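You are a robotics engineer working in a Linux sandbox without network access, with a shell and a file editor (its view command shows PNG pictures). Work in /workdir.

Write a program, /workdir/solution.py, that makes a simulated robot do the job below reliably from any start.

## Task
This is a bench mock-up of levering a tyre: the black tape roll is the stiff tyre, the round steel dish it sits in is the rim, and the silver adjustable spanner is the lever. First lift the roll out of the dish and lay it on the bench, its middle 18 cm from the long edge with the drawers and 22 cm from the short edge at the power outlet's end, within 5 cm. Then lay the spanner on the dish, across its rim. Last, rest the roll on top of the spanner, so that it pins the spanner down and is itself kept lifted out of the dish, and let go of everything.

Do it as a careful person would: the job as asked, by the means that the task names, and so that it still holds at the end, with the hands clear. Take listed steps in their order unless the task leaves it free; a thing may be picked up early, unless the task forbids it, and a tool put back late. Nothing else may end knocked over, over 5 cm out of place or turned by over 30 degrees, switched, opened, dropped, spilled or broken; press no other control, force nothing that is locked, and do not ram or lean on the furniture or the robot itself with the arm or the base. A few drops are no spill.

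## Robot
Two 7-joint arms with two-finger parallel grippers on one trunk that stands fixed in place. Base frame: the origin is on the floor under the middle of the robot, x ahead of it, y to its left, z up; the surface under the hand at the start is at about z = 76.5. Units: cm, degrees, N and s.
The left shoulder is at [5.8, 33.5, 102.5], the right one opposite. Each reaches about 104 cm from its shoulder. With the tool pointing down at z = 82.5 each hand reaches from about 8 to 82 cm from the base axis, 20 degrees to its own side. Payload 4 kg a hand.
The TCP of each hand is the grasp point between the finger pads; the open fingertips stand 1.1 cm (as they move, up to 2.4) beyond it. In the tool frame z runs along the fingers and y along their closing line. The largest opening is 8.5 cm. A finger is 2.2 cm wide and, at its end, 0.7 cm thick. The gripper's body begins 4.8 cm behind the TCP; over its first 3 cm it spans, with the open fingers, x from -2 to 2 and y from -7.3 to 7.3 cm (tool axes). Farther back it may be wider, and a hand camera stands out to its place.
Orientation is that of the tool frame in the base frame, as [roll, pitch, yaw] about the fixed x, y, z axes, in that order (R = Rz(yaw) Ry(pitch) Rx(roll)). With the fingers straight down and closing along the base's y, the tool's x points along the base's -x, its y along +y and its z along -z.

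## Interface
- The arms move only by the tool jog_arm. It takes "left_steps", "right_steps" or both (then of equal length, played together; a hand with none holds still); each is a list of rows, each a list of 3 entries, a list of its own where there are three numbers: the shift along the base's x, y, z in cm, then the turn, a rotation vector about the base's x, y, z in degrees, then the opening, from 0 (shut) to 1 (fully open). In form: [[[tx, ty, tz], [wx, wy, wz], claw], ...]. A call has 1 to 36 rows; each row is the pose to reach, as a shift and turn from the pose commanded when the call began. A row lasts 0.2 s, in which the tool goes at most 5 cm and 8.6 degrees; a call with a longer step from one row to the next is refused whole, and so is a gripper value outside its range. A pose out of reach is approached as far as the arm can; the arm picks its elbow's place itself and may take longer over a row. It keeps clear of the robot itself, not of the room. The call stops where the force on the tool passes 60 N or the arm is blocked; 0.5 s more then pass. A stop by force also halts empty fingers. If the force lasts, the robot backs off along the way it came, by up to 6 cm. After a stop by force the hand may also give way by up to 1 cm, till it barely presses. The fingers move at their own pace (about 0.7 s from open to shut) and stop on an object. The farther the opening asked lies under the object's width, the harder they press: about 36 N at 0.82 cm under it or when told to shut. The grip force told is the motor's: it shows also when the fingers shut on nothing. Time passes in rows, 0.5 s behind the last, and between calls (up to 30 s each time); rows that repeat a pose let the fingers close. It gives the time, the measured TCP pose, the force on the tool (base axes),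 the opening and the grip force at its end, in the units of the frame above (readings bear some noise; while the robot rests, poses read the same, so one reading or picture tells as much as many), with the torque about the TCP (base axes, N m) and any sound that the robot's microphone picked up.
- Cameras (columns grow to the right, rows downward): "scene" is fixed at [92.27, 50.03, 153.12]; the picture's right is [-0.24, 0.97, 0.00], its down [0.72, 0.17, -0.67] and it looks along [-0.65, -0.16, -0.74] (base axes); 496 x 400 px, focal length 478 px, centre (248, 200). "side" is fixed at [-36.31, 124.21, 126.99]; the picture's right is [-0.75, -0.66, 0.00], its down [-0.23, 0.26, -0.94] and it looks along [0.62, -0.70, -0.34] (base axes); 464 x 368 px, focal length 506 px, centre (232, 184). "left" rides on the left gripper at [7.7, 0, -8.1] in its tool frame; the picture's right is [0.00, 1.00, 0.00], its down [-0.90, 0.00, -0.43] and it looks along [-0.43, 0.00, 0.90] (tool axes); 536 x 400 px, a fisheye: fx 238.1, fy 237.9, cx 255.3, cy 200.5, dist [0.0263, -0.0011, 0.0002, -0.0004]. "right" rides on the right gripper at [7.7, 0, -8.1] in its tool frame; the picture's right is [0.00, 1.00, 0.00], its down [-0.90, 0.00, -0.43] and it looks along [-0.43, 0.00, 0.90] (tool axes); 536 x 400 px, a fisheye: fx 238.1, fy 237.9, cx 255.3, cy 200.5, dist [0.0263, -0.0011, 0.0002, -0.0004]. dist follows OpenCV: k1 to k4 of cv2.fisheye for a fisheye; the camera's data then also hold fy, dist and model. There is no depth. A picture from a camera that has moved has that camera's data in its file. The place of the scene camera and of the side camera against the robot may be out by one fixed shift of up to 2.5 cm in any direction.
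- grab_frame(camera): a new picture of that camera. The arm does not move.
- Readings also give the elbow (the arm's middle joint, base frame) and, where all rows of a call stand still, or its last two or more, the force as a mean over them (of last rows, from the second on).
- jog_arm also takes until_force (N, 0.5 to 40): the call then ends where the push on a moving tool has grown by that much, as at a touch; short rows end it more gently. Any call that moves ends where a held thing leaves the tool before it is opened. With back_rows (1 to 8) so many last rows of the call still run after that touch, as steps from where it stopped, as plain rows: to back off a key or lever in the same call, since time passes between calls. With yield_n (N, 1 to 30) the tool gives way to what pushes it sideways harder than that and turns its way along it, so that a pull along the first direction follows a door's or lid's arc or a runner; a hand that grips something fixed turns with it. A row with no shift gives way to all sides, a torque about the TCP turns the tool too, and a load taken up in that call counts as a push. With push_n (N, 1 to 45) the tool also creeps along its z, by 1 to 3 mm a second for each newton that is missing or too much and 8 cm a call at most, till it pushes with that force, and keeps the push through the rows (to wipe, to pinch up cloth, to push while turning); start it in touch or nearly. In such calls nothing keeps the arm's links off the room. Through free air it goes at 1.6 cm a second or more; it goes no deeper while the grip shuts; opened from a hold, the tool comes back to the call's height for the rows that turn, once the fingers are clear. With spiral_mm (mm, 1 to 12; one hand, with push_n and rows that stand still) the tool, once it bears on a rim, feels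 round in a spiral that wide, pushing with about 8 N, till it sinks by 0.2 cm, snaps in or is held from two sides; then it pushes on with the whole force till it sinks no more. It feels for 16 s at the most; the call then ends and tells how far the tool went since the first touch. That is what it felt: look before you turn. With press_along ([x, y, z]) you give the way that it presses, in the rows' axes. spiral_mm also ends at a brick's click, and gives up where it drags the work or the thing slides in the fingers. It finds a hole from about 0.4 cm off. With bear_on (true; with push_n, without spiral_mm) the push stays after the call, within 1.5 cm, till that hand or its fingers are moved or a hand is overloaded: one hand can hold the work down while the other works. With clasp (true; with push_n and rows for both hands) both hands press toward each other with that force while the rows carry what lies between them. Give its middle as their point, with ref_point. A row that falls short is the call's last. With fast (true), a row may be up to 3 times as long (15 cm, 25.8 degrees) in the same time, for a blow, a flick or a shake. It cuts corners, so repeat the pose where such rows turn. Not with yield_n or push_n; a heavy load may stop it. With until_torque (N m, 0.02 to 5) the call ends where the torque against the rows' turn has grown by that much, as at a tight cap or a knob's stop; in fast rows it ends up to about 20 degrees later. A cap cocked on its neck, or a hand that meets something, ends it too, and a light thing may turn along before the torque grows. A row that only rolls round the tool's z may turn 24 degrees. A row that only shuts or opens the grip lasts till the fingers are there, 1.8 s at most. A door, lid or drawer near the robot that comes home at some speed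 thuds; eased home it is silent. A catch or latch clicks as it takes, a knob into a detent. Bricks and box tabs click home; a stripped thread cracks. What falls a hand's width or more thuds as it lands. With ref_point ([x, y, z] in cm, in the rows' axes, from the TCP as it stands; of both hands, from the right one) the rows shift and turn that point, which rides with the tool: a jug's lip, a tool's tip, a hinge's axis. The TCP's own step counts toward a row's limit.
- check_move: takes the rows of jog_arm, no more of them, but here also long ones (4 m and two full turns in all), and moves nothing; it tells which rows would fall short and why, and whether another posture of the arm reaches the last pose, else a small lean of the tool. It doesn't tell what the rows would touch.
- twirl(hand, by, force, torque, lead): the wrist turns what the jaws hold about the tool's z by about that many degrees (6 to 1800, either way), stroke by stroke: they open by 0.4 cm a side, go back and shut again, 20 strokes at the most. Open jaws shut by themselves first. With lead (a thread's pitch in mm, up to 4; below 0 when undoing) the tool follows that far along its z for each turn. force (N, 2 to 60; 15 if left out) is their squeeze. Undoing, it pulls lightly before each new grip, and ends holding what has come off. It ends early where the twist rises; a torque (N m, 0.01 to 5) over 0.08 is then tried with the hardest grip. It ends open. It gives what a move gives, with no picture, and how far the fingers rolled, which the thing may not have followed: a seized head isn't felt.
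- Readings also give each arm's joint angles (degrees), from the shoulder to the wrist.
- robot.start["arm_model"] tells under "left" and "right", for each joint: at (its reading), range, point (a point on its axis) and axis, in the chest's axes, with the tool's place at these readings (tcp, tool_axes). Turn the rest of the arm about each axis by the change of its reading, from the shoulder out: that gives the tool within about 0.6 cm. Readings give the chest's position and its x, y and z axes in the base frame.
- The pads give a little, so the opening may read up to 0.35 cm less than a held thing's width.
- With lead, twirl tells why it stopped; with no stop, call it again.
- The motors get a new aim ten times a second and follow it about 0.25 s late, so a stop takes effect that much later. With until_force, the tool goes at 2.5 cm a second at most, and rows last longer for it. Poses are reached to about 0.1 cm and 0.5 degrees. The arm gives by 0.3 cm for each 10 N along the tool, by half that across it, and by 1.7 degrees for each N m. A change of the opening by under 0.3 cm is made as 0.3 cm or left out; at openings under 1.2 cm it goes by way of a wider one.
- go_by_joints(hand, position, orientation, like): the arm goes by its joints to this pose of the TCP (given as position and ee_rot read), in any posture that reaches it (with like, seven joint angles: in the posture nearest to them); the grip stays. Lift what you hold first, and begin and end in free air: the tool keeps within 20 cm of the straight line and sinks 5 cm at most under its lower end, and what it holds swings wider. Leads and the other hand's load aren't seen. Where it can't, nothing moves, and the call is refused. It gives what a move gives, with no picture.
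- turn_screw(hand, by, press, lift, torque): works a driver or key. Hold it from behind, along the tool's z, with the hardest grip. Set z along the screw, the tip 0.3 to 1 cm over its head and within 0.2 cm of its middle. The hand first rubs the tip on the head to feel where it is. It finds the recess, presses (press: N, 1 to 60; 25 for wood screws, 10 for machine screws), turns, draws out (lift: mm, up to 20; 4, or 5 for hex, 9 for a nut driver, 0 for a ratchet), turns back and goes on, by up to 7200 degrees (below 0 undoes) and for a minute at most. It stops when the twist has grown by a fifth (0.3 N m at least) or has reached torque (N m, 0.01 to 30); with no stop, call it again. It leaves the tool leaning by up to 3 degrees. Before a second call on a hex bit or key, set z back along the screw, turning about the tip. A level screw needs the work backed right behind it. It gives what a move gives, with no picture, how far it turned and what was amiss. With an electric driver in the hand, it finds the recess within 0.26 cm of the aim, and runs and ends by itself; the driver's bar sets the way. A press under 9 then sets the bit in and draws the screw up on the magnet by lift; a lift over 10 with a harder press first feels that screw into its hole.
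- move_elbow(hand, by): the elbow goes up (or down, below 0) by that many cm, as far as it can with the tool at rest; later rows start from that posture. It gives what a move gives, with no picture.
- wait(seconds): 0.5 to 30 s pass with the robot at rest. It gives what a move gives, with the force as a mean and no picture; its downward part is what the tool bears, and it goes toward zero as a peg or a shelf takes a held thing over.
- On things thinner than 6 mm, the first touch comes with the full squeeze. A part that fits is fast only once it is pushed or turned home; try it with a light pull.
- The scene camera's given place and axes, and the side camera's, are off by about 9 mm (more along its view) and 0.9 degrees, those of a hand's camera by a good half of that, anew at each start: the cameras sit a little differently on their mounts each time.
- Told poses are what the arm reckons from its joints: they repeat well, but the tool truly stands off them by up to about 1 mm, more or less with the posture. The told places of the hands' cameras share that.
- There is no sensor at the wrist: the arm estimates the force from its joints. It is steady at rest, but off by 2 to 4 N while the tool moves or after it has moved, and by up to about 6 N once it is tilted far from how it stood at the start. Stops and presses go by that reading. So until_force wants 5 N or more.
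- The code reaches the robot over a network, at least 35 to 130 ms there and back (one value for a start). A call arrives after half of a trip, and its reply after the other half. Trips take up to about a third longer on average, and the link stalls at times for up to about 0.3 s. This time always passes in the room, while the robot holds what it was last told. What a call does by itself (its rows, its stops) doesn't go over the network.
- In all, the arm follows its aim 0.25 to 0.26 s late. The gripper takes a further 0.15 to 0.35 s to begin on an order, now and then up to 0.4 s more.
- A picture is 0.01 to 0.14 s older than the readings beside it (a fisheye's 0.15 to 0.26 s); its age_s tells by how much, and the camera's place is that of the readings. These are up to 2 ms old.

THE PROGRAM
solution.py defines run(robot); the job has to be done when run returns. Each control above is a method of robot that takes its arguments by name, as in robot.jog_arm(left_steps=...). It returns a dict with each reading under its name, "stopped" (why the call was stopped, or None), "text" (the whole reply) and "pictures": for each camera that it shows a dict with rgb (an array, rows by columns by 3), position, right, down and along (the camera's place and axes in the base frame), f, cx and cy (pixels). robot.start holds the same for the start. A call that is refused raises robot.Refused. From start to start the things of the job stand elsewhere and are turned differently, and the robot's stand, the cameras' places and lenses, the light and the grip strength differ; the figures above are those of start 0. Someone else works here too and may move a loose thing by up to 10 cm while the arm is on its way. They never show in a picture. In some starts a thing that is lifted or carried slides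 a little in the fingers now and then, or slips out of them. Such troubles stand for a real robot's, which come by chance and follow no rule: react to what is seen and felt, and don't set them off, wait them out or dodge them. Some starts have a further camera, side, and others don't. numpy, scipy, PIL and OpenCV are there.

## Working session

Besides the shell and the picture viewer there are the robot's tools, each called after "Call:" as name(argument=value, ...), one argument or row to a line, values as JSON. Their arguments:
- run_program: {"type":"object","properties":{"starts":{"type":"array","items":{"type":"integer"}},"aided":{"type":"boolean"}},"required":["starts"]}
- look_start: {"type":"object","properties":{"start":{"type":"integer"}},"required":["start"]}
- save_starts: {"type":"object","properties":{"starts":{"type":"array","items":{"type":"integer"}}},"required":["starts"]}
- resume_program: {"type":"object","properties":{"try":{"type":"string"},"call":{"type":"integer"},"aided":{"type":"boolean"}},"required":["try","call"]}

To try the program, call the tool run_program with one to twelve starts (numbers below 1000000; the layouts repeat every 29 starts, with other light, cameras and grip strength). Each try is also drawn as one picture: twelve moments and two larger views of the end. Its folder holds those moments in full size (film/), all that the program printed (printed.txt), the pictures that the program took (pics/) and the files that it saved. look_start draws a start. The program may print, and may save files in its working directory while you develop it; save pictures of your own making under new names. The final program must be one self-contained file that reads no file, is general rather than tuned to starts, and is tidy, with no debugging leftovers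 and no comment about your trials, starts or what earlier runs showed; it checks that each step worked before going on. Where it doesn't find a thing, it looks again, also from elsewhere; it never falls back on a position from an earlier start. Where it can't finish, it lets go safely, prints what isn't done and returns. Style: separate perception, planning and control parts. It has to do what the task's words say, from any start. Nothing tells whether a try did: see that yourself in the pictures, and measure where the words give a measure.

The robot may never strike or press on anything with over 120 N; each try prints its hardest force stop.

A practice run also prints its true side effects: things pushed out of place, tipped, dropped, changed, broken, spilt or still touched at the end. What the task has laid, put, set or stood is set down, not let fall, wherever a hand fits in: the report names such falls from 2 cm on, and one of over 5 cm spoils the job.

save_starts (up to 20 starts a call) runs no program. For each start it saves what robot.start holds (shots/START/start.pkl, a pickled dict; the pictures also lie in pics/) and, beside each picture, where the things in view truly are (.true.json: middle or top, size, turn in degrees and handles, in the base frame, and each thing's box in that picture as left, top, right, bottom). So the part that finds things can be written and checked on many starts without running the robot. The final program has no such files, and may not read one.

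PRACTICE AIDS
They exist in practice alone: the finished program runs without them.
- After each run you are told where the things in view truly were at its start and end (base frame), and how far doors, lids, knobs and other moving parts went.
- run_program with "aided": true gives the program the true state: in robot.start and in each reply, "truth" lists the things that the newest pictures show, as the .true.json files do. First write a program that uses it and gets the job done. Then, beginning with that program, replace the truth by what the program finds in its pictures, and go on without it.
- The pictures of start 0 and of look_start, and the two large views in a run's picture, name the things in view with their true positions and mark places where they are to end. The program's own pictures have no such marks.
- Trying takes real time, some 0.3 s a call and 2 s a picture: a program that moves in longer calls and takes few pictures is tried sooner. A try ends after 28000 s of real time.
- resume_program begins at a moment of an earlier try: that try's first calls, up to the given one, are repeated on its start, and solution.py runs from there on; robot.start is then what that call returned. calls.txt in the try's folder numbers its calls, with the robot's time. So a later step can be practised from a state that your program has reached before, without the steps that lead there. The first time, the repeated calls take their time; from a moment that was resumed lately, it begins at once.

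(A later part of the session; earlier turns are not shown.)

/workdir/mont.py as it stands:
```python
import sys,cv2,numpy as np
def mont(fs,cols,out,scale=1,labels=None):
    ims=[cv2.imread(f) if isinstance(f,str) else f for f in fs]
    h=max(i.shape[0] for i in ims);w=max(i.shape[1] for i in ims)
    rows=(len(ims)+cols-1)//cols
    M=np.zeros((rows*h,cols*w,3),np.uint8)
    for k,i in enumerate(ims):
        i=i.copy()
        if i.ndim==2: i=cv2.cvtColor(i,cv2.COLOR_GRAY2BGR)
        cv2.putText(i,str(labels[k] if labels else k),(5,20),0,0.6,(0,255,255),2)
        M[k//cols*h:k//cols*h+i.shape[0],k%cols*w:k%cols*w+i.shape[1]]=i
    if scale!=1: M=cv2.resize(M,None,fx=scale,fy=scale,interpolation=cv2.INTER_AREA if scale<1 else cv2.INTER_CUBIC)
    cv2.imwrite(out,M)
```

View /workdir/v/scene0.png

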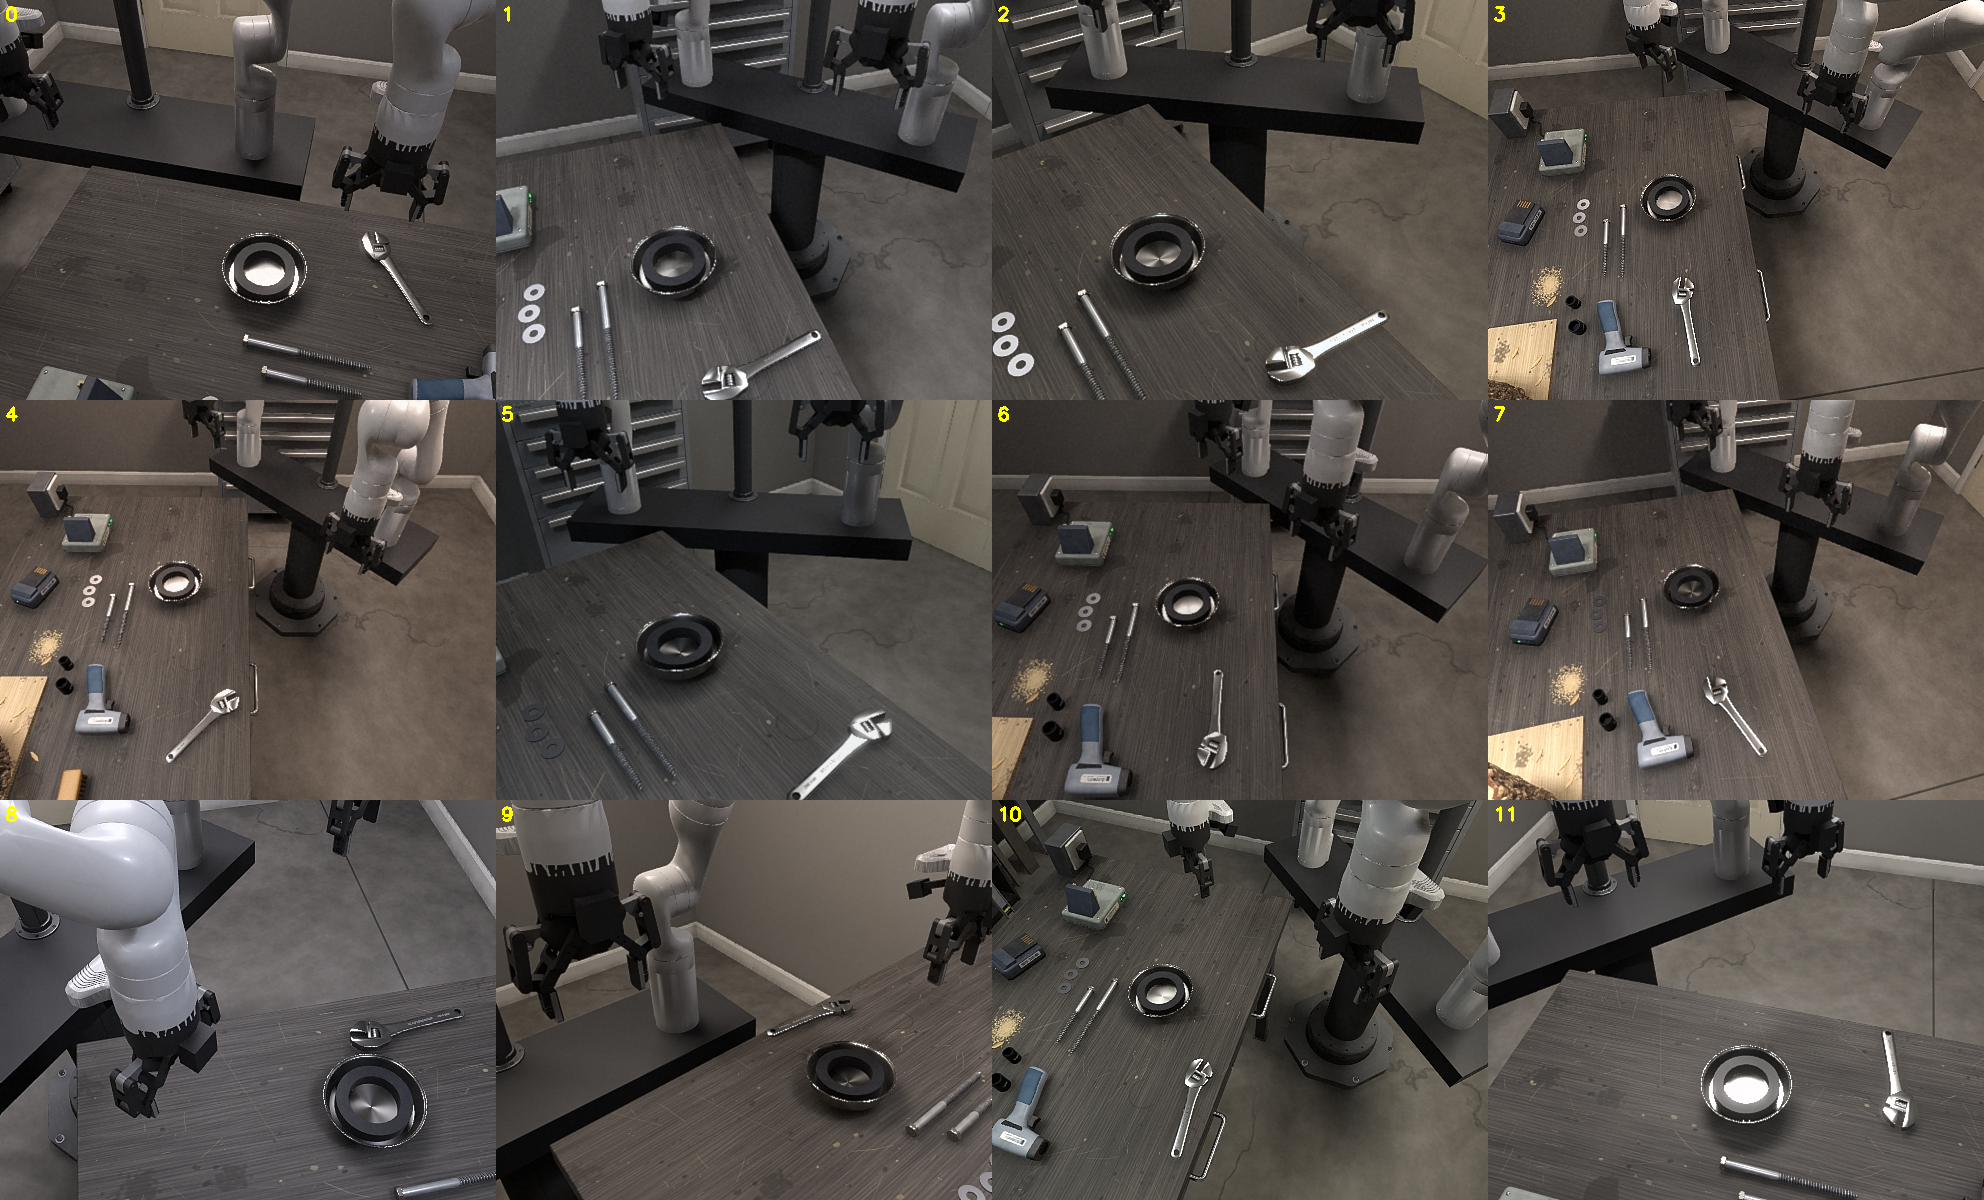

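View /workdir/v/left0.png

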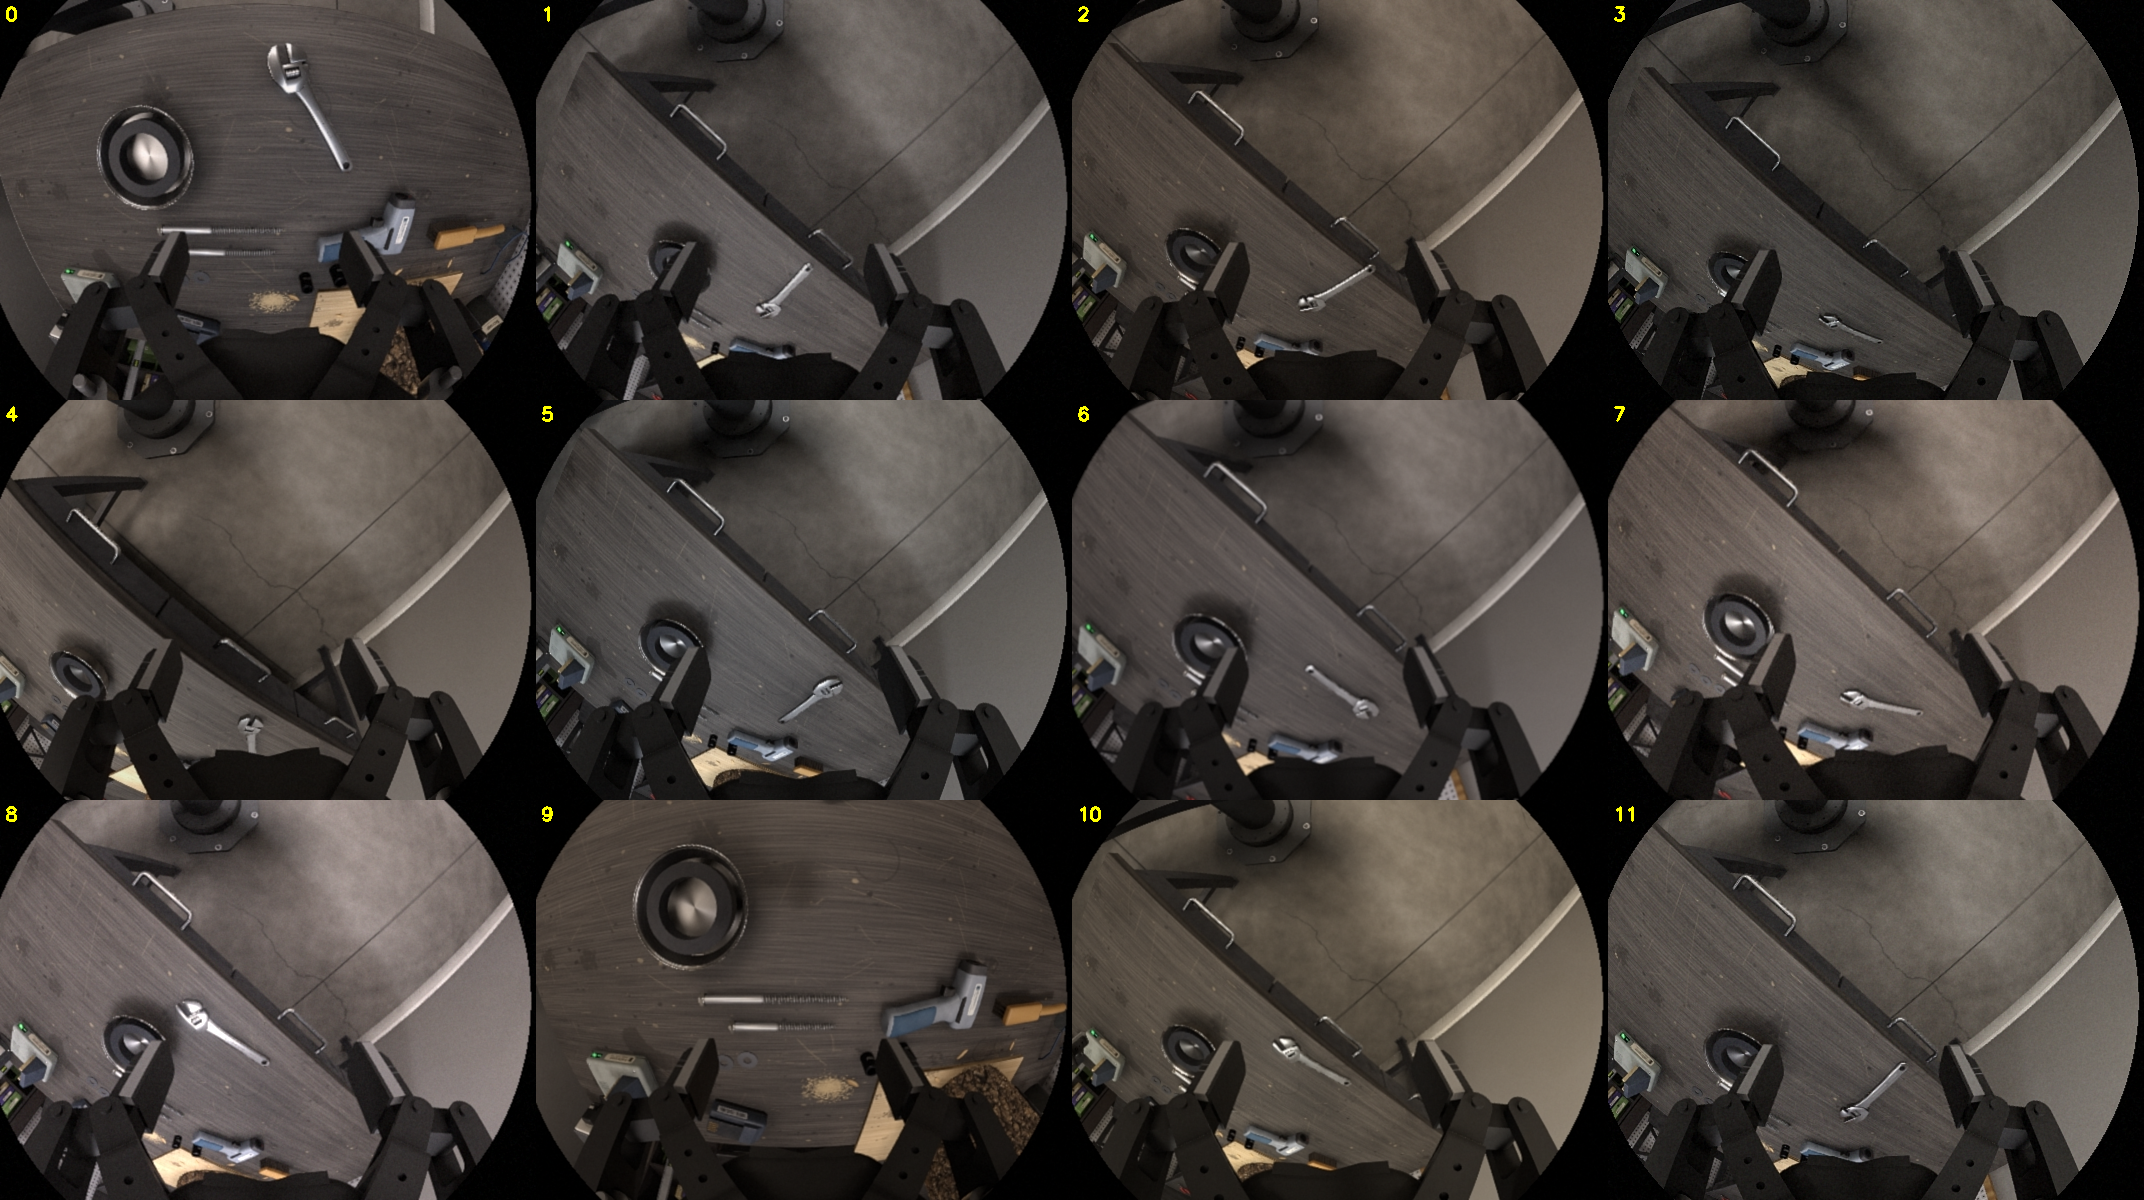

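Call:
look_start(
  start=4,
)

```text
time_s: 0.0
left_position: [48.65, 39.55, 99.38]
left_ee_rot: [180.0, 0.0, -179.9]
left_force: [0.0, 0.0, 0.0]
left_wrist_torque: [0.0, 0.0, 0.0]
left_gripper_width: 8.5
left_grasp_force: 0.1
left_joint angles: [18.9, 21.9, 39.3, 93.6, -14.5, 69.7, -156.7]
left_elbow: [21.39, 28.4, 141.39]
right_position: [43.97, -13.4, 105.45]
right_ee_rot: [-180.0, 0.0, 180.0]
right_force: [0.0, 0.0, 0.0]
right_wrist_torque: [0.0, 0.0, 0.0]
right_gripper_width: 8.5
right_grasp_force: 0.0
right_joint angles: [0.5, 20.7, -38.4, 84.3, 12.9, 79.5, 140.6]
right_elbow: [20.51, -33.5, 142.02]
chest position: [-0.01, -0.0, 102.47]
chest axes: [[1.0, 0.0002, 0.0], [-0.0002, 1.0, 0.0], [0.0, 0.0, 1.0]]
pictures: runs/003_start4/pics/000_scene.png, runs/003_start4/pics/000_right.png, runs/003_start4/pics/000_left.png, runs/003_start4/pics/000_side.png
```

View /workdir/runs/003_start4/pics/000_scene.png

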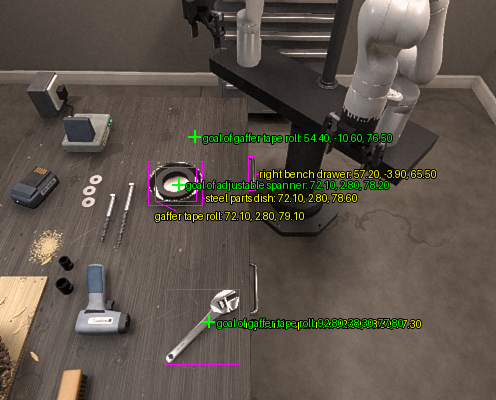

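```bash
cd /workdir; python3 -c "
from mont import mont
mont([f'shots/{i}/pics/000_right.png' for i in range(12)],4,'v/right0.png',0.8)
mont([f'shots/{i}/pics/000_side.png' for i in range(12)],4,'v/side0.png',0.9)
mont([f'shots/{i}/pics/000_scene.png' for i in range(12,40)],6,'v/scene1.png',0.65,list(range(12,40)))
"
```

```text
(no output)
```

View /workdir/v/right0.png

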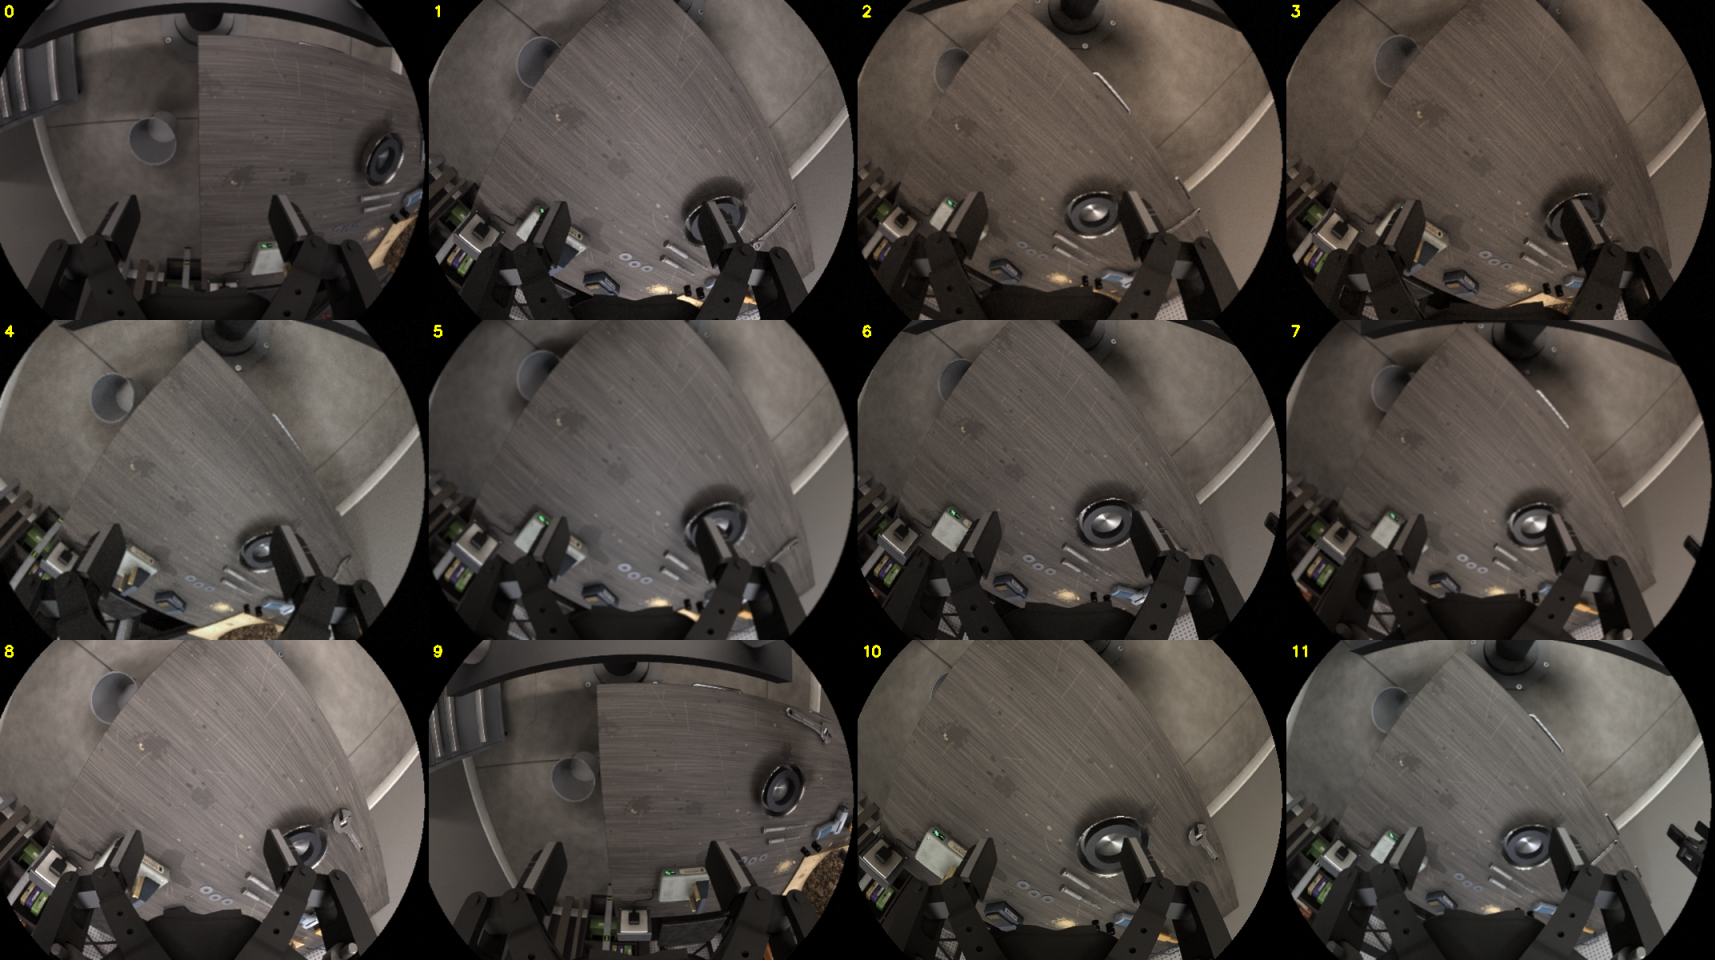

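View /workdir/v/scene1.png

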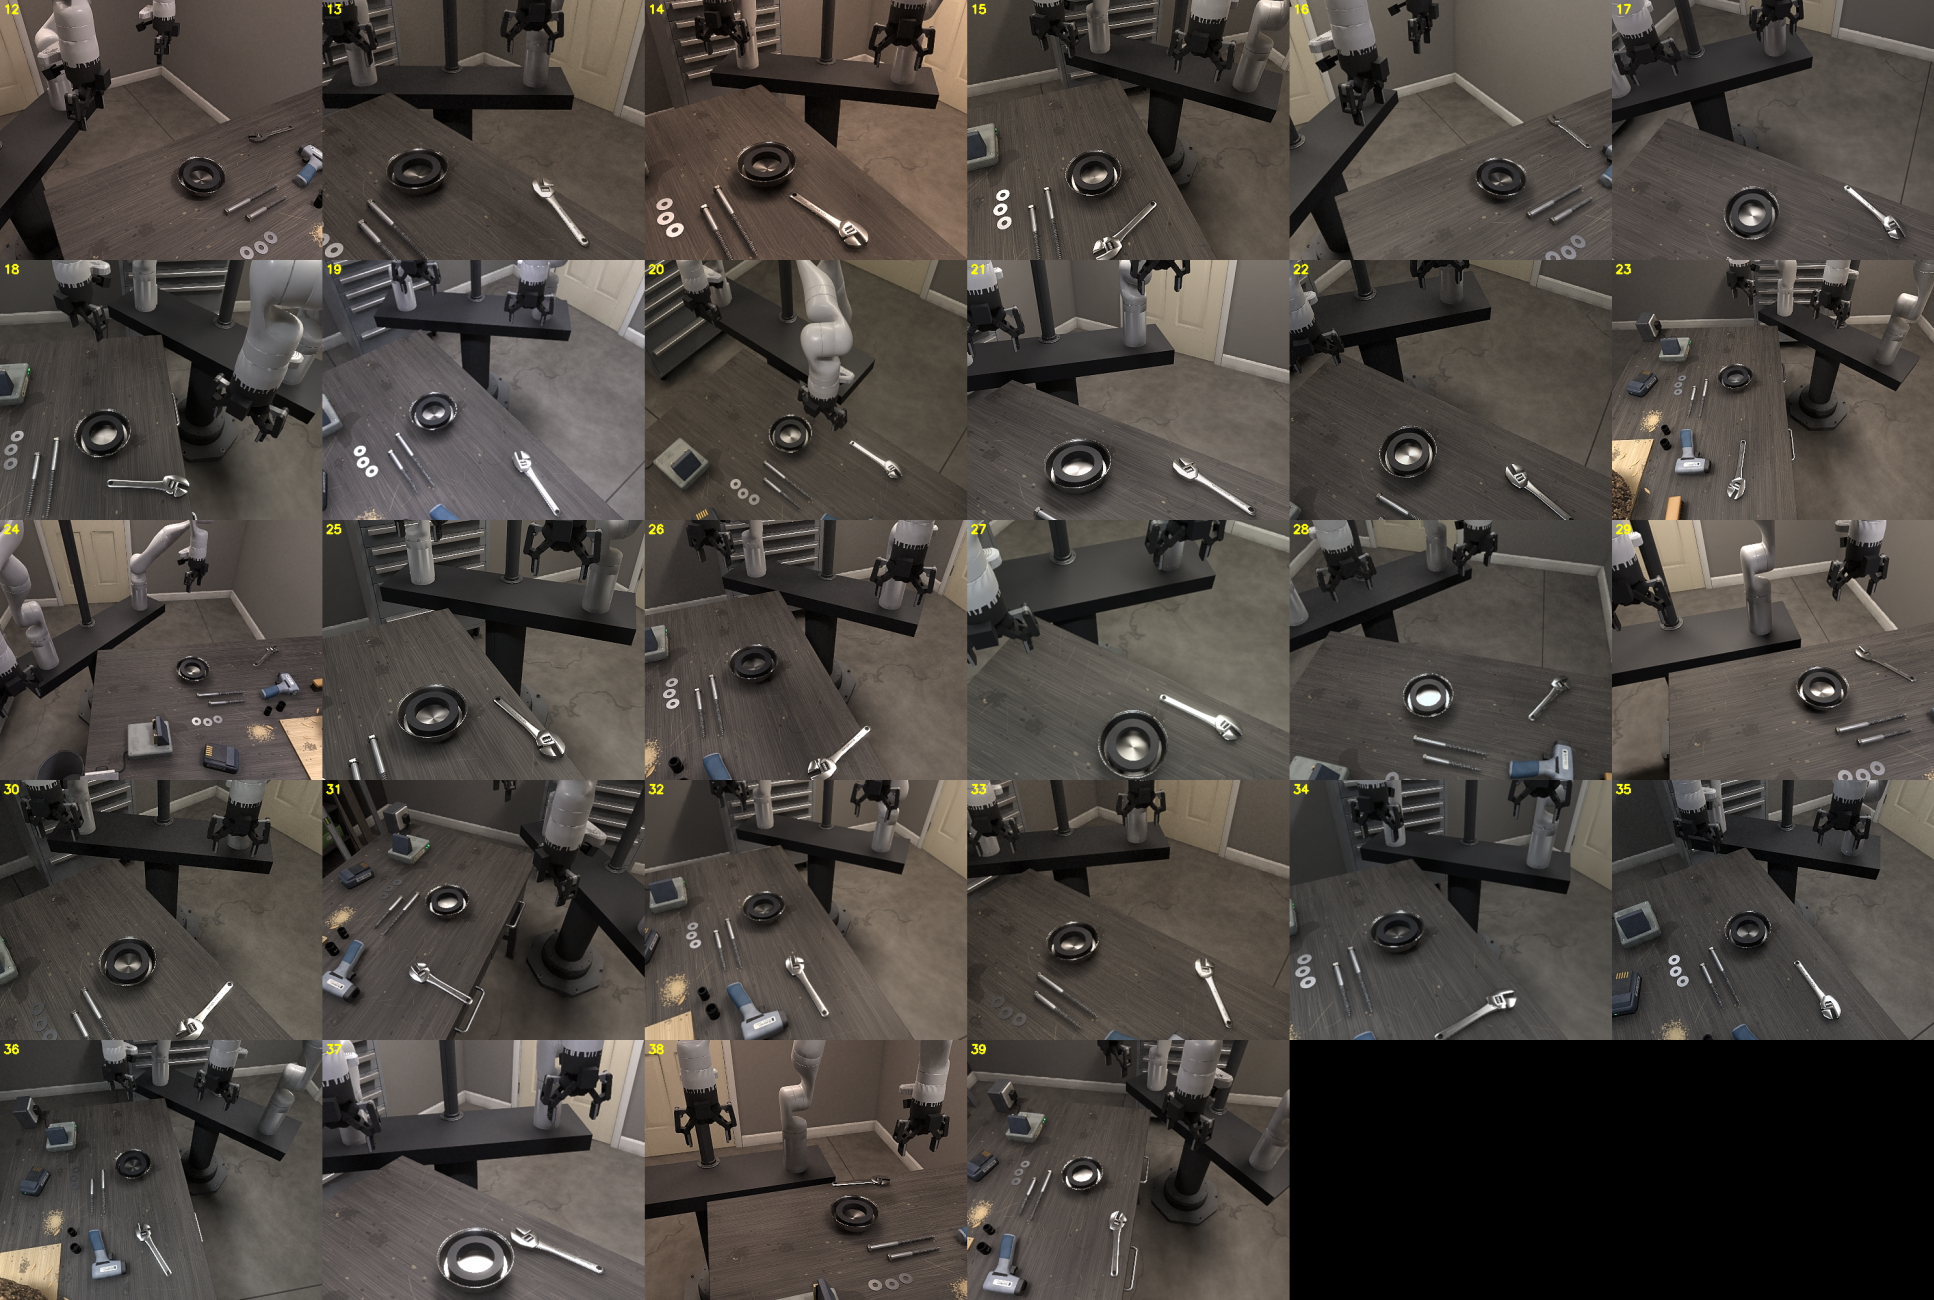

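```bash
cd /workdir; mkdir -p dev; cat > dev/base.py <<'E'
import math, pickle, json
import numpy as np, cv2
from scipy.spatial.transform import Rotation as Rot

def orient(yaw, tilt=0.0, roll=0.0):
    return Rot.from_euler('ZYX', [yaw, -tilt, 180 + roll], degrees=True).as_matrix()
def angles(R):
    y, p, r = Rot.from_matrix(R @ np.diag([1., -1, -1])).as_euler('ZYX', degrees=True)
    return np.array([y, -p, r])
def wrap(a): return (a + 180) % 360 - 180
def unit(a): return np.array([math.cos(math.radians(a)), math.sin(math.radians(a)), 0.0])
class Arm:
    def __init__(s, robot, hand):
        s.robot, s.hand, s.r = robot, hand, robot.start
        s.grip = min(1.0, s.r[hand + '_gripper_width'] / 8.5)
        s.n = 0
    @property
    def p(s): return np.array(s.r[s.hand + '_position'], float)
    @property
    def R(s): return Rot.from_euler('xyz', s.r[s.hand + '_ee_rot'], degrees=True).as_matrix()
    @property
    def q(s): return s.r[s.hand + '_joint angles']
    def show(s, tag=''):
        r, h = s.r, s.hand
        print(tag, 't', r['time_s'], 'p', s.p, 'a', angles(s.R).round(1), 'F', r[h + '_force'], 'T', r[h+'_wrist_torque'], 'w', r[h + '_gripper_width'], r[h + '_grasp_force'], 'q', s.q, r['stopped'])
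    def jog(s, rows, **k):
        s.r = s.robot.jog_arm(**{s.hand + '_steps': rows}, **k); return s.r
    def go(s, p, a=None, grip=None, step=4.0, hold=0, **k):
        if grip is not None: s.grip = grip
        a0 = angles(s.R); p0 = s.p; p = np.array(p, float)
        a = a0.copy() if a is None else np.array(a, float)
        d = wrap(a - a0)
        sh = np.array([5.8, 33.5 if s.hand == 'left' else -33.5])
        az = lambda v: math.degrees(math.atan2(v[1] - sh[1], v[0] - sh[0]))
        q7 = s.q[6] + az(p) - az(p0) - d[0]
        if q7 > 170: d[0] += 360
        if q7 < -170: d[0] -= 360
        n = max(1, math.ceil(np.linalg.norm(p - p0) / step), math.ceil(np.abs(d).sum() / 7.5))
        way = [(p0 + (p - p0) * t, orient(*(a0 + d * t))) for t in np.arange(1, n + 1) / n]
        way += [way[-1]] * hold
        while way:
            m = 36 if np.abs(d).sum() < 170 else 20
            part, way = way[:m], way[m:]
            pc, Rc = s.p, s.R
            s.jog([[(x - pc).tolist(), Rot.from_matrix(R @ Rc.T).as_rotvec(degrees=True).tolist(), s.grip] for x, R in part], **k)
            if s.r['stopped']: break
        return s.r
    def setgrip(s, g, n=3):
        s.grip = g
        return s.jog([[[0, 0, 0], [0, 0, 0], g]] * n)
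    def look(s, cam=None):
        r = s.robot.grab_frame(camera=cam or s.hand)
        return r
def truth(r, name):
    t = r.get('truth')
    if isinstance(t, dict): t = t.get('things', t)
    for x in t or []:
        if x['name'] == name: return x
E
cat > dev/e1.py <<'E'
def run(robot):
    A = Arm(robot, 'left')
    print(type(robot.start.get('truth')))
    D = np.array(truth(robot.start, 'steel parts dish')['centre'])
    sp = truth(robot.start, 'adjustable spanner'); S = np.array(sp['centre'])
    r = A.go([A.p[0], A.p[1], 102], [30, 0, 0]); print(r['text']); print(list(r.keys()), list(r['pictures']))
    log = []
    def view(c, h, yaw, tilt):
        R = orient(yaw, tilt)
        p = np.array([c[0], c[1], h]) - R @ np.array([7.7, 0, -8.1])
        A.go(p, [yaw, tilt, 0], hold=2); A.show('view')
        r = A.look(); log.append({k: v for k, v in r.items()})
    view(D, 115, 10, 25)
    view(D, 98, 10, 25)
    view(D, 98, 80, 25)
    view(D, 98, -70, 25)
    view(S, 105, 34, 25)
    view(S, 94, 34, 25)
    view(S, 94, 124, 25)
    print(log[-1]['text'])
    A.look('scene'); A.look('side')
    A.go(S + [0, 0, 14], [34, 40, 0]); A.look('scene'); A.look('side')
    pickle.dump(log, open('log.pkl', 'wb'))
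E
cat dev/base.py dev/e1.py > solution.py
```

```text
(no output)
```

Call:
run_program(
  starts=[0],
  aided=true,
)

```text
start 0: the program ran to its end; ended at 31 s after 20 calls; force stops 0; side effects: none; picture: runs/004_start0/film.png
truly, at the start (base frame, cm): gaffer tape roll middle [44.0, 43.0, 79.1], turned -90.0 degrees; workbench front top [36.0, 69.0, 76.5], turned -90.0 degrees; adjustable spanner middle [38.1, 66.9, 77.3], turned -146.0 degrees; steel parts dish middle [44.0, 43.0, 78.6], turned -90.0 degrees; medium lag bolt middle [57.0, 52.7, 77.3], turned -90.0 degrees; short lag bolt middle [61.5, 54.2, 77.3], turned -90.0 degrees; grey thermometer trigger middle [54.9, 78.7, 78.6], slid to -0.0 (shut 0.0, open 0.7); infrared thermometer middle [56.1, 77.2, 78.6], turned 180.0 degrees; impact socket middle [68.0, 68.0, 78.4], turned -90.0 degrees; impact socket middle [66.5, 74.0, 78.5], turned -90.0 degrees; flat washer middle [68.5, 48.0, 76.6], turned -90.0 degrees; middle bench drawer middle [38.2, 69.5, 65.5], slid to 0.0 (shut 0.0, open 32.0); flat washer middle [69.3, 43.8, 76.6], turned -90.0 degrees; wood chip middle [74.0, 66.5, 76.6], turned 53.0 degrees; flat washer middle [68.5, 39.6, 76.6], turned -90.0 degrees; wood chip middle [75.0, 80.0, 77.8], turned 50.0 degrees
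truly, at the end (base frame, cm): gaffer tape roll middle [44.0, 43.0, 79.1], turned -90.0 degrees; workbench front top [36.0, 69.0, 76.5], turned -90.0 degrees; adjustable spanner middle [38.1, 66.9, 77.3], turned -146.0 degrees; steel parts dish middle [44.0, 43.0, 78.6], turned -90.0 degrees; grey thermometer trigger middle [54.9, 78.7, 78.6], slid to -0.0 (shut 0.0, open 0.7); infrared thermometer middle [56.1, 77.2, 78.6], turned 180.0 degrees; middle bench drawer middle [38.2, 69.5, 65.5], slid to 0.0 (shut 0.0, open 32.0); medium lag bolt middle [57.0, 52.7, 77.3], turned -90.0 degrees; short lag bolt middle [61.5, 54.2, 77.3], turned -90.0 degrees; impact socket middle [66.5, 74.0, 78.5], turned -90.0 degrees; impact socket middle [68.0, 68.0, 78.4], turned -90.0 degrees; flat washer middle [68.5, 48.0, 76.6], turned -90.0 degrees; wood chip middle [74.0, 66.5, 76.6], turned 53.0 degrees; bench brush middle [57.6, 103.5, 79.1], turned -86.0 degrees; wood chip middle [69.0, 89.0, 76.6], turned -40.0 degrees; wood chip middle [75.0, 80.0, 77.8], turned 50.0 degrees
truly, parts that move: grey thermometer trigger slides from 0 (shut) to 7 (open) mm: -0 at the start, -0 to -0 on the way, -0 at the end; middle bench drawer slides from 0 (shut) to 320 (open) mm: 0 at the start, 0 to 0 on the way, 0 at the end; right bench drawer slides from 0 (shut) to 320 (open) mm: 0 at the start, 0 to 0 on the way, 0 at the end
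<class 'list'>
time_s: 4.8
left_position: [43.66, 59.16, 101.97]
left_ee_rot: [-179.8, 0.1, 29.7]
left_force: [0.6, 0.5, -0.3]
left_wrist_torque: [-0.08, 0.12, 0.04]
left_gripper_width: 8.51
left_grasp_force: 0.1
left_joint angles: [-41.0, 22.3, -9.1, 83.9, 3.7, 74.2, 1.8]
left_elbow: [17.59, 43.81, 141.51]
right_position: [37.6, 0.09, 101.02]
right_ee_rot: [-180.0, -0.1, -180.0]
right_force: [0.1, 0.2, -0.2]
right_wrist_torque: [-0.02, -0.01, 0.0]
right_gripper_width: 8.51
right_grasp_force: 0.0
right_joint angles: [45.9, 22.1, -0.3, 85.5, 0.1, 72.5, 133.7]
right_elbow: [17.4, -22.02, 141.5]
left joints allow a turn about the tool's z of: [220.0, -230.0]
chest position: [-0.0, 0.0, 102.49]
chest axes: [[1.0, 0.0, 0.0], [0.0, 1.0, 0.0], [0.0, 0.0, 1.0]]
['stopped', 'text', 'time_s', 'left_position', 'left_ee_rot', 'left_force', 'left_wrist_torque', 'left_gripper_width', 'left_grasp_force', 'left_joint angles', 'left_elbow', 'right_position', 'right_ee_rot', 'right_force', 'right_wrist_torque', 'right_gripper_width', 'right_grasp_force', 'right_joint angles', 'right_elbow', "left joints allow a turn about the tool's z of", 'chest position', 'chest axes', 'truth', 'pictures'] []
view t 6.9 p [ 40.5   42.38 104.44] a [10.6 25.  -0.4] F [0.2, -0.4, 0.9] T [0.13, 0.16, -0.04] w 8.51 0.1 q [-36.9, -8.8, -15.2, 120.1, -10.5, 44.3, 16.9] None
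view t 8.9 p [40.43 42.37 87.38] a [ 9.8 25.3 -0. ] F [0.2, -1.1, 0.6] T [0.27, 0.09, 0.23] w 8.51 0.1 q [-31.0, 12.8, -14.4, 141.6, -7.8, 0.9, 15.5] None
view t 12.3 p [43.45 39.51 87.37] a [79.9 24.8  0.3] F [1.6, -0.3, 0.4] T [0.16, 0.23, 0.29] w 8.51 0.1 q [55.1, 38.2, 66.6, 121.0, -17.9, 36.5, -61.9] None
view t 17.8 p [42.81 46.38 87.41] a [-70.3  24.9  -0. ] F [-0.7, -0.7, 0.5] T [0.0, -0.21, -0.06] w 8.51 0.0 q [-74.3, 42.7, -55.7, 108.2, 12.6, 48.1, 87.7] None
view t 21.7 p [35.09 64.87 94.45] a [34.2 25.3 -0. ] F [0.0, -0.1, -0.8] T [0.34, -0.08, 0.07] w 8.51 0.1 q [-75.9, 12.0, -25.9, 122.1, -5.5, 22.9, 22.0] None
view t 23.3 p [35.16 64.86 83.36] a [34.2 25.  -0.2] F [-0.1, 0.4, 2.0] T [0.06, 0.14, 0.08] w 8.51 0.1 q [-67.2, 27.4, -17.7, 130.7, -0.6, -0.7, 19.5] None
view t 26.7 p [40.09 63.93 83.45] a [ 1.24e+02  2.49e+01 -1.00e-01] F [-0.3, 0.3, -1.1] T [0.1, 0.13, 0.18] w 8.51 0.1 q [13.4, 56.0, 68.6, 103.9, -34.8, 49.6, -60.4] None
taken
```

```bash
cd /workdir; ls runs/004_start0 runs/004_start0/pics runs/004_start0/film; cat runs/004_start0/calls.txt | cut -c1-200 | head -8; python3 -c "
from mont import mont
import glob
fs=sorted(glob.glob('runs/004_start0/pics/*left.png'))[1:]
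print(fs)
import cv2
ims=[cv2.resize(cv2.imread(f)[60:340,115:395],None,fx=2,fy=2,interpolation=cv2.INTER_CUBIC) for f in [fs[1],fs[2],fs[5],fs[6]]]
mont(ims,2,'v/a.png')
fs=sorted(glob.glob('runs/004_start0/pics/*s??*e.png'))[2:]
mont(fs,2,'v/b.png')
"
```

```text
runs/004_start0:
calls.txt
film
film.png
log.pkl
pics
printed.txt
solution.py

runs/004_start0/film:
00_0s.png
01_7s.png
02_7s.png
03_12s.png
04_18s.png
05_18s.png
06_23s.png
07_23s.png
08_27s.png
09_31s.png
10_31s.png
11_31s.png

runs/004_start0/pics:
000_left.json
000_left.png
000_right.json
000_right.png
000_scene.json
000_scene.png
000_side.json
000_side.png
004_left.json
004_left.png
006_left.json
006_left.png
009_left.json
009_left.png
012_left.json
012_left.png
014_left.json
014_left.png
017_left.json
017_left.png
019_left.json
019_left.png
020_scene.json
020_scene.png
021_side.json
021_side.png
023_scene.json
023_scene.png
024_side.json
024_side.png
1 4.8 s jog_arm
2 6.9 s jog_arm
3 7.0 s grab_frame
4 8.9 s jog_arm
5 9.0 s grab_frame
6 12.3 s jog_arm
7 12.4 s grab_frame
8 17.8 s jog_arm
['runs/004_start0/pics/004_left.png', 'runs/004_start0/pics/006_left.png', 'runs/004_start0/pics/009_left.png', 'runs/004_start0/pics/012_left.png', 'runs/004_start0/pics/014_left.png', 'runs/004_start0/pics/017_left.png', 'runs/004_start0/pics/019_left.png']
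```

View /workdir/v/a.png

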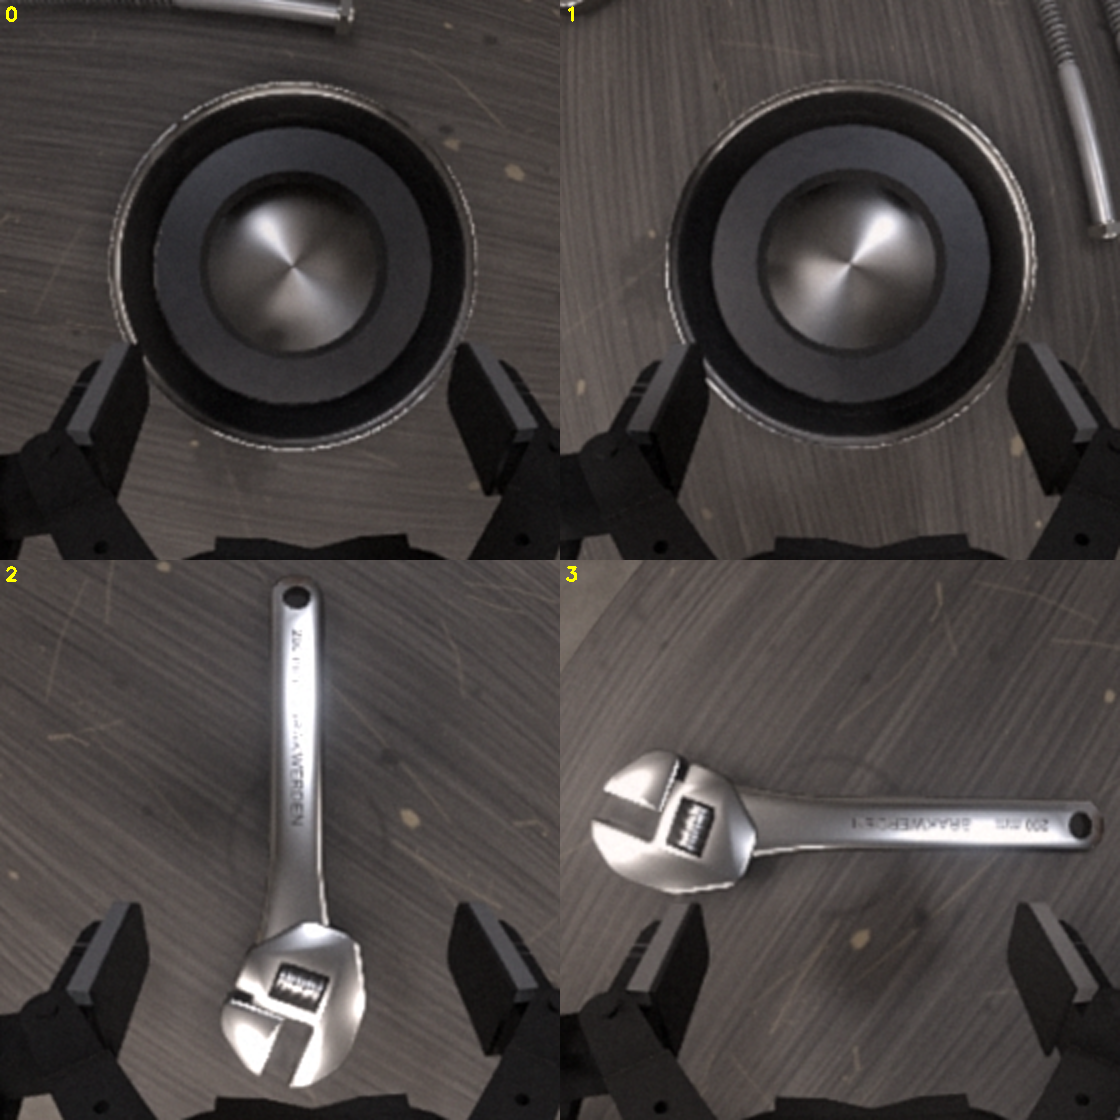

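View /workdir/v/b.png

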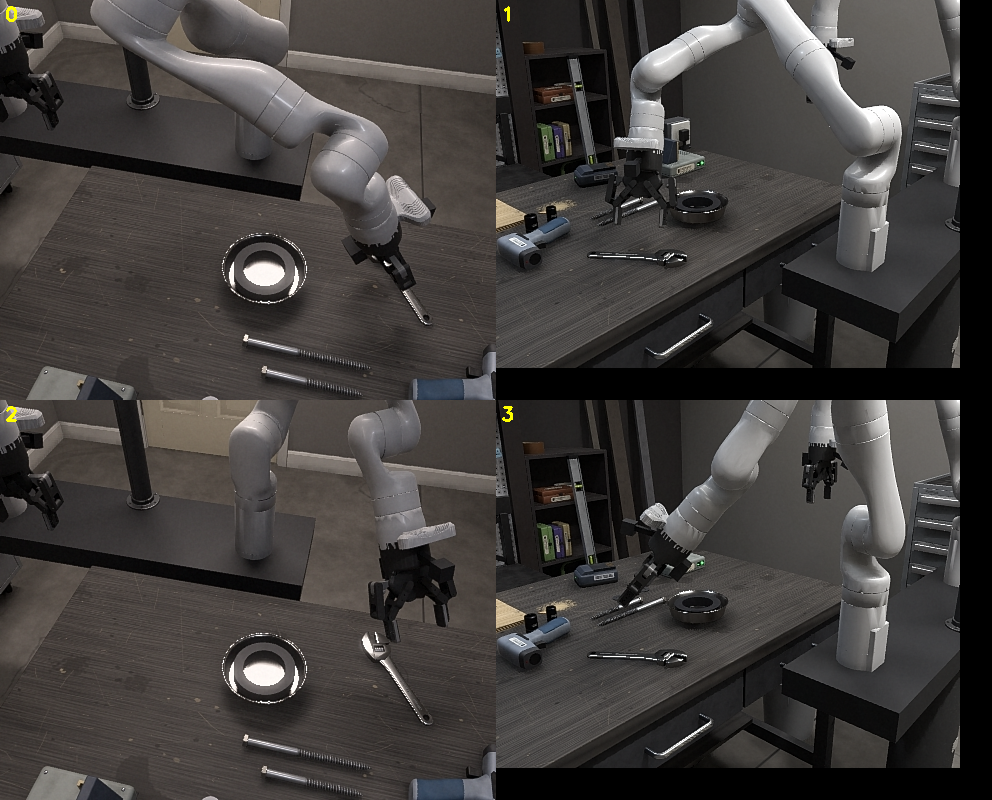

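```bash
cd /workdir; cat > dev/cam.py <<'E'
import numpy as np, cv2, json
class Cam:
    def __init__(s, d):
        s.d=d; s.rgb=np.asarray(d['rgb']); s.p=np.array(d['position'],float)
        M=np.array([d['right'],d['down'],d['along']],float); U,_,V=np.linalg.svd(M); s.M=U@V
        s.f=d['f']; s.fy=d.get('fy',s.f); s.c=np.array([d['cx'],d['cy']]); s.k=d.get('dist')
    def project(s,P):
        X=(np.asarray(P,float)-s.p)@s.M.T
        if s.k is None: xy=X[...,:2]/X[...,2:]
        else:
            r=np.hypot(X[...,0],X[...,1])+1e-9; t=np.arctan2(r,X[...,2]); t2=t*t; k=s.k
            xy=X[...,:2]*(t*(1+t2*(k[0]+t2*(k[1]+t2*(k[2]+t2*k[3]))))/r)[...,None]
        return xy*[s.f,s.fy]+s.c
    def plane(s,c,z,half,res,yaw=0):
        g=np.arange(-half,half+1e-6,res); a=np.radians(yaw)
        U,V=np.meshgrid(g,-g)
        P=np.stack([c[0]+U*np.cos(a)-V*np.sin(a),c[1]+U*np.sin(a)+V*np.cos(a),np.full_like(U,z)],-1)
        uv=s.project(P).astype(np.float32)
        return cv2.remap(s.rgb,uv[...,0],uv[...,1],cv2.INTER_CUBIC)
def load(f):
    d=json.load(open(f[:-4]+'.json')); d['rgb']=cv2.imread(f)[...,::-1].copy(); return Cam(d)
E
cat > t.py <<'E'
import sys; sys.path.insert(0,'dev')
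from cam import *; from mont import mont
P='runs/004_start0/pics/'
ims=[]
for n in ['017','019']:
    c=load(P+n+'_left.png'); im=c.plane([38.1,66.9],77.6,12,0.02,-146)[400:800,:,::-1].copy()
    for k in range(-12,13):
        cv2.line(im,(600+k*50,0),(600+k*50,400),(0,255,0) if k%5==0 else (0,110,0),1)
    for k in range(-4,5): cv2.line(im,(0,200+k*50),(1200,200+k*50),(0,255,0) if k==0 else (0,110,0),1)
    ims.append(im)
c=load(P+'024_side.png'); 
im=c.rgb[...,::-1]
s=6; x0,y0=100,90
z=cv2.resize(cv2.convertScaleAbs(im[y0:y0+130,x0:x0+200],alpha=2.5),None,fx=s,fy=s,interpolation=cv2.INTER_CUBIC)
import math
from scipy.spatial.transform import Rotation as Rot
R=Rot.from_euler('ZYX',[34,-40,180],degrees=True).as_matrix(); T=np.array([38.1,66.9,91.3])
for x in range(-10,12,2):
    for zz in range(-16,4,2):
        u=(c.project(T+R@[x,0,zz])-[x0,y0])*s
        cv2.circle(z,tuple(int(v) for v in u),4 if x==0 and zz==0 else 2,(0,0,255) if x==0 or zz==0 else (0,255,0),-1)
cv2.imwrite('v/a.png',np.vstack([ims[0],ims[1][:, :],z[100:700]]))
# radial profile
from scipy.optimize import least_squares
for n in ['004','006','009','012']:
    c=load(P+n+'_left.png'); g=c.rgb.astype(np.float32).mean(2)
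    def prof(cx,cy,z,rs):
        a=np.radians(np.arange(0,360,3.))[:,None]
        Q=np.stack([cx+rs*np.cos(a),cy+rs*np.sin(a),np.full((120,len(rs)),z)],-1); uv=c.project(Q).astype(np.float32)
        return cv2.remap(g,uv[...,0],uv[...,1],cv2.INTER_CUBIC)
    rs=np.arange(5.0,6.3,0.02); cx,cy=44,43
    for it in range(3):
        p=prof(cx,cy,80.3,rs); d=np.gradient(p,axis=1); r=rs[d.argmin(1)]; a=np.radians(np.arange(0,360,3.))
        f=least_squares(lambda v:v[0]*np.cos(a)+v[1]*np.sin(a)+v[2]-r,[0,0,5.6],loss='cauchy',f_scale=.05).x; cx+=f[0];cy+=f[1]
    rs=np.arange(3,8,0.1)
    print(n,cx,cy,f[2]); print(np.median(prof(cx,cy,80.3,rs),0).round().astype(int))
E
python3 t.py
```

```text
Traceback (most recent call last):
  File "/workdir/t.py", line 22, in <module>
    cv2.imwrite('v/a.png',np.vstack([ims[0],ims[1][:, :],z[100:700]]))
                          ~~~~~~~~~^^^^^^^^^^^^^^^^^^^^^^^^^^^^^^^^^^
ValueError: all the input array dimensions except for the concatenation axis must match exactly, but along dimension 1, the array at index 0 has size 1201 and the array at index 2 has size 1200
```

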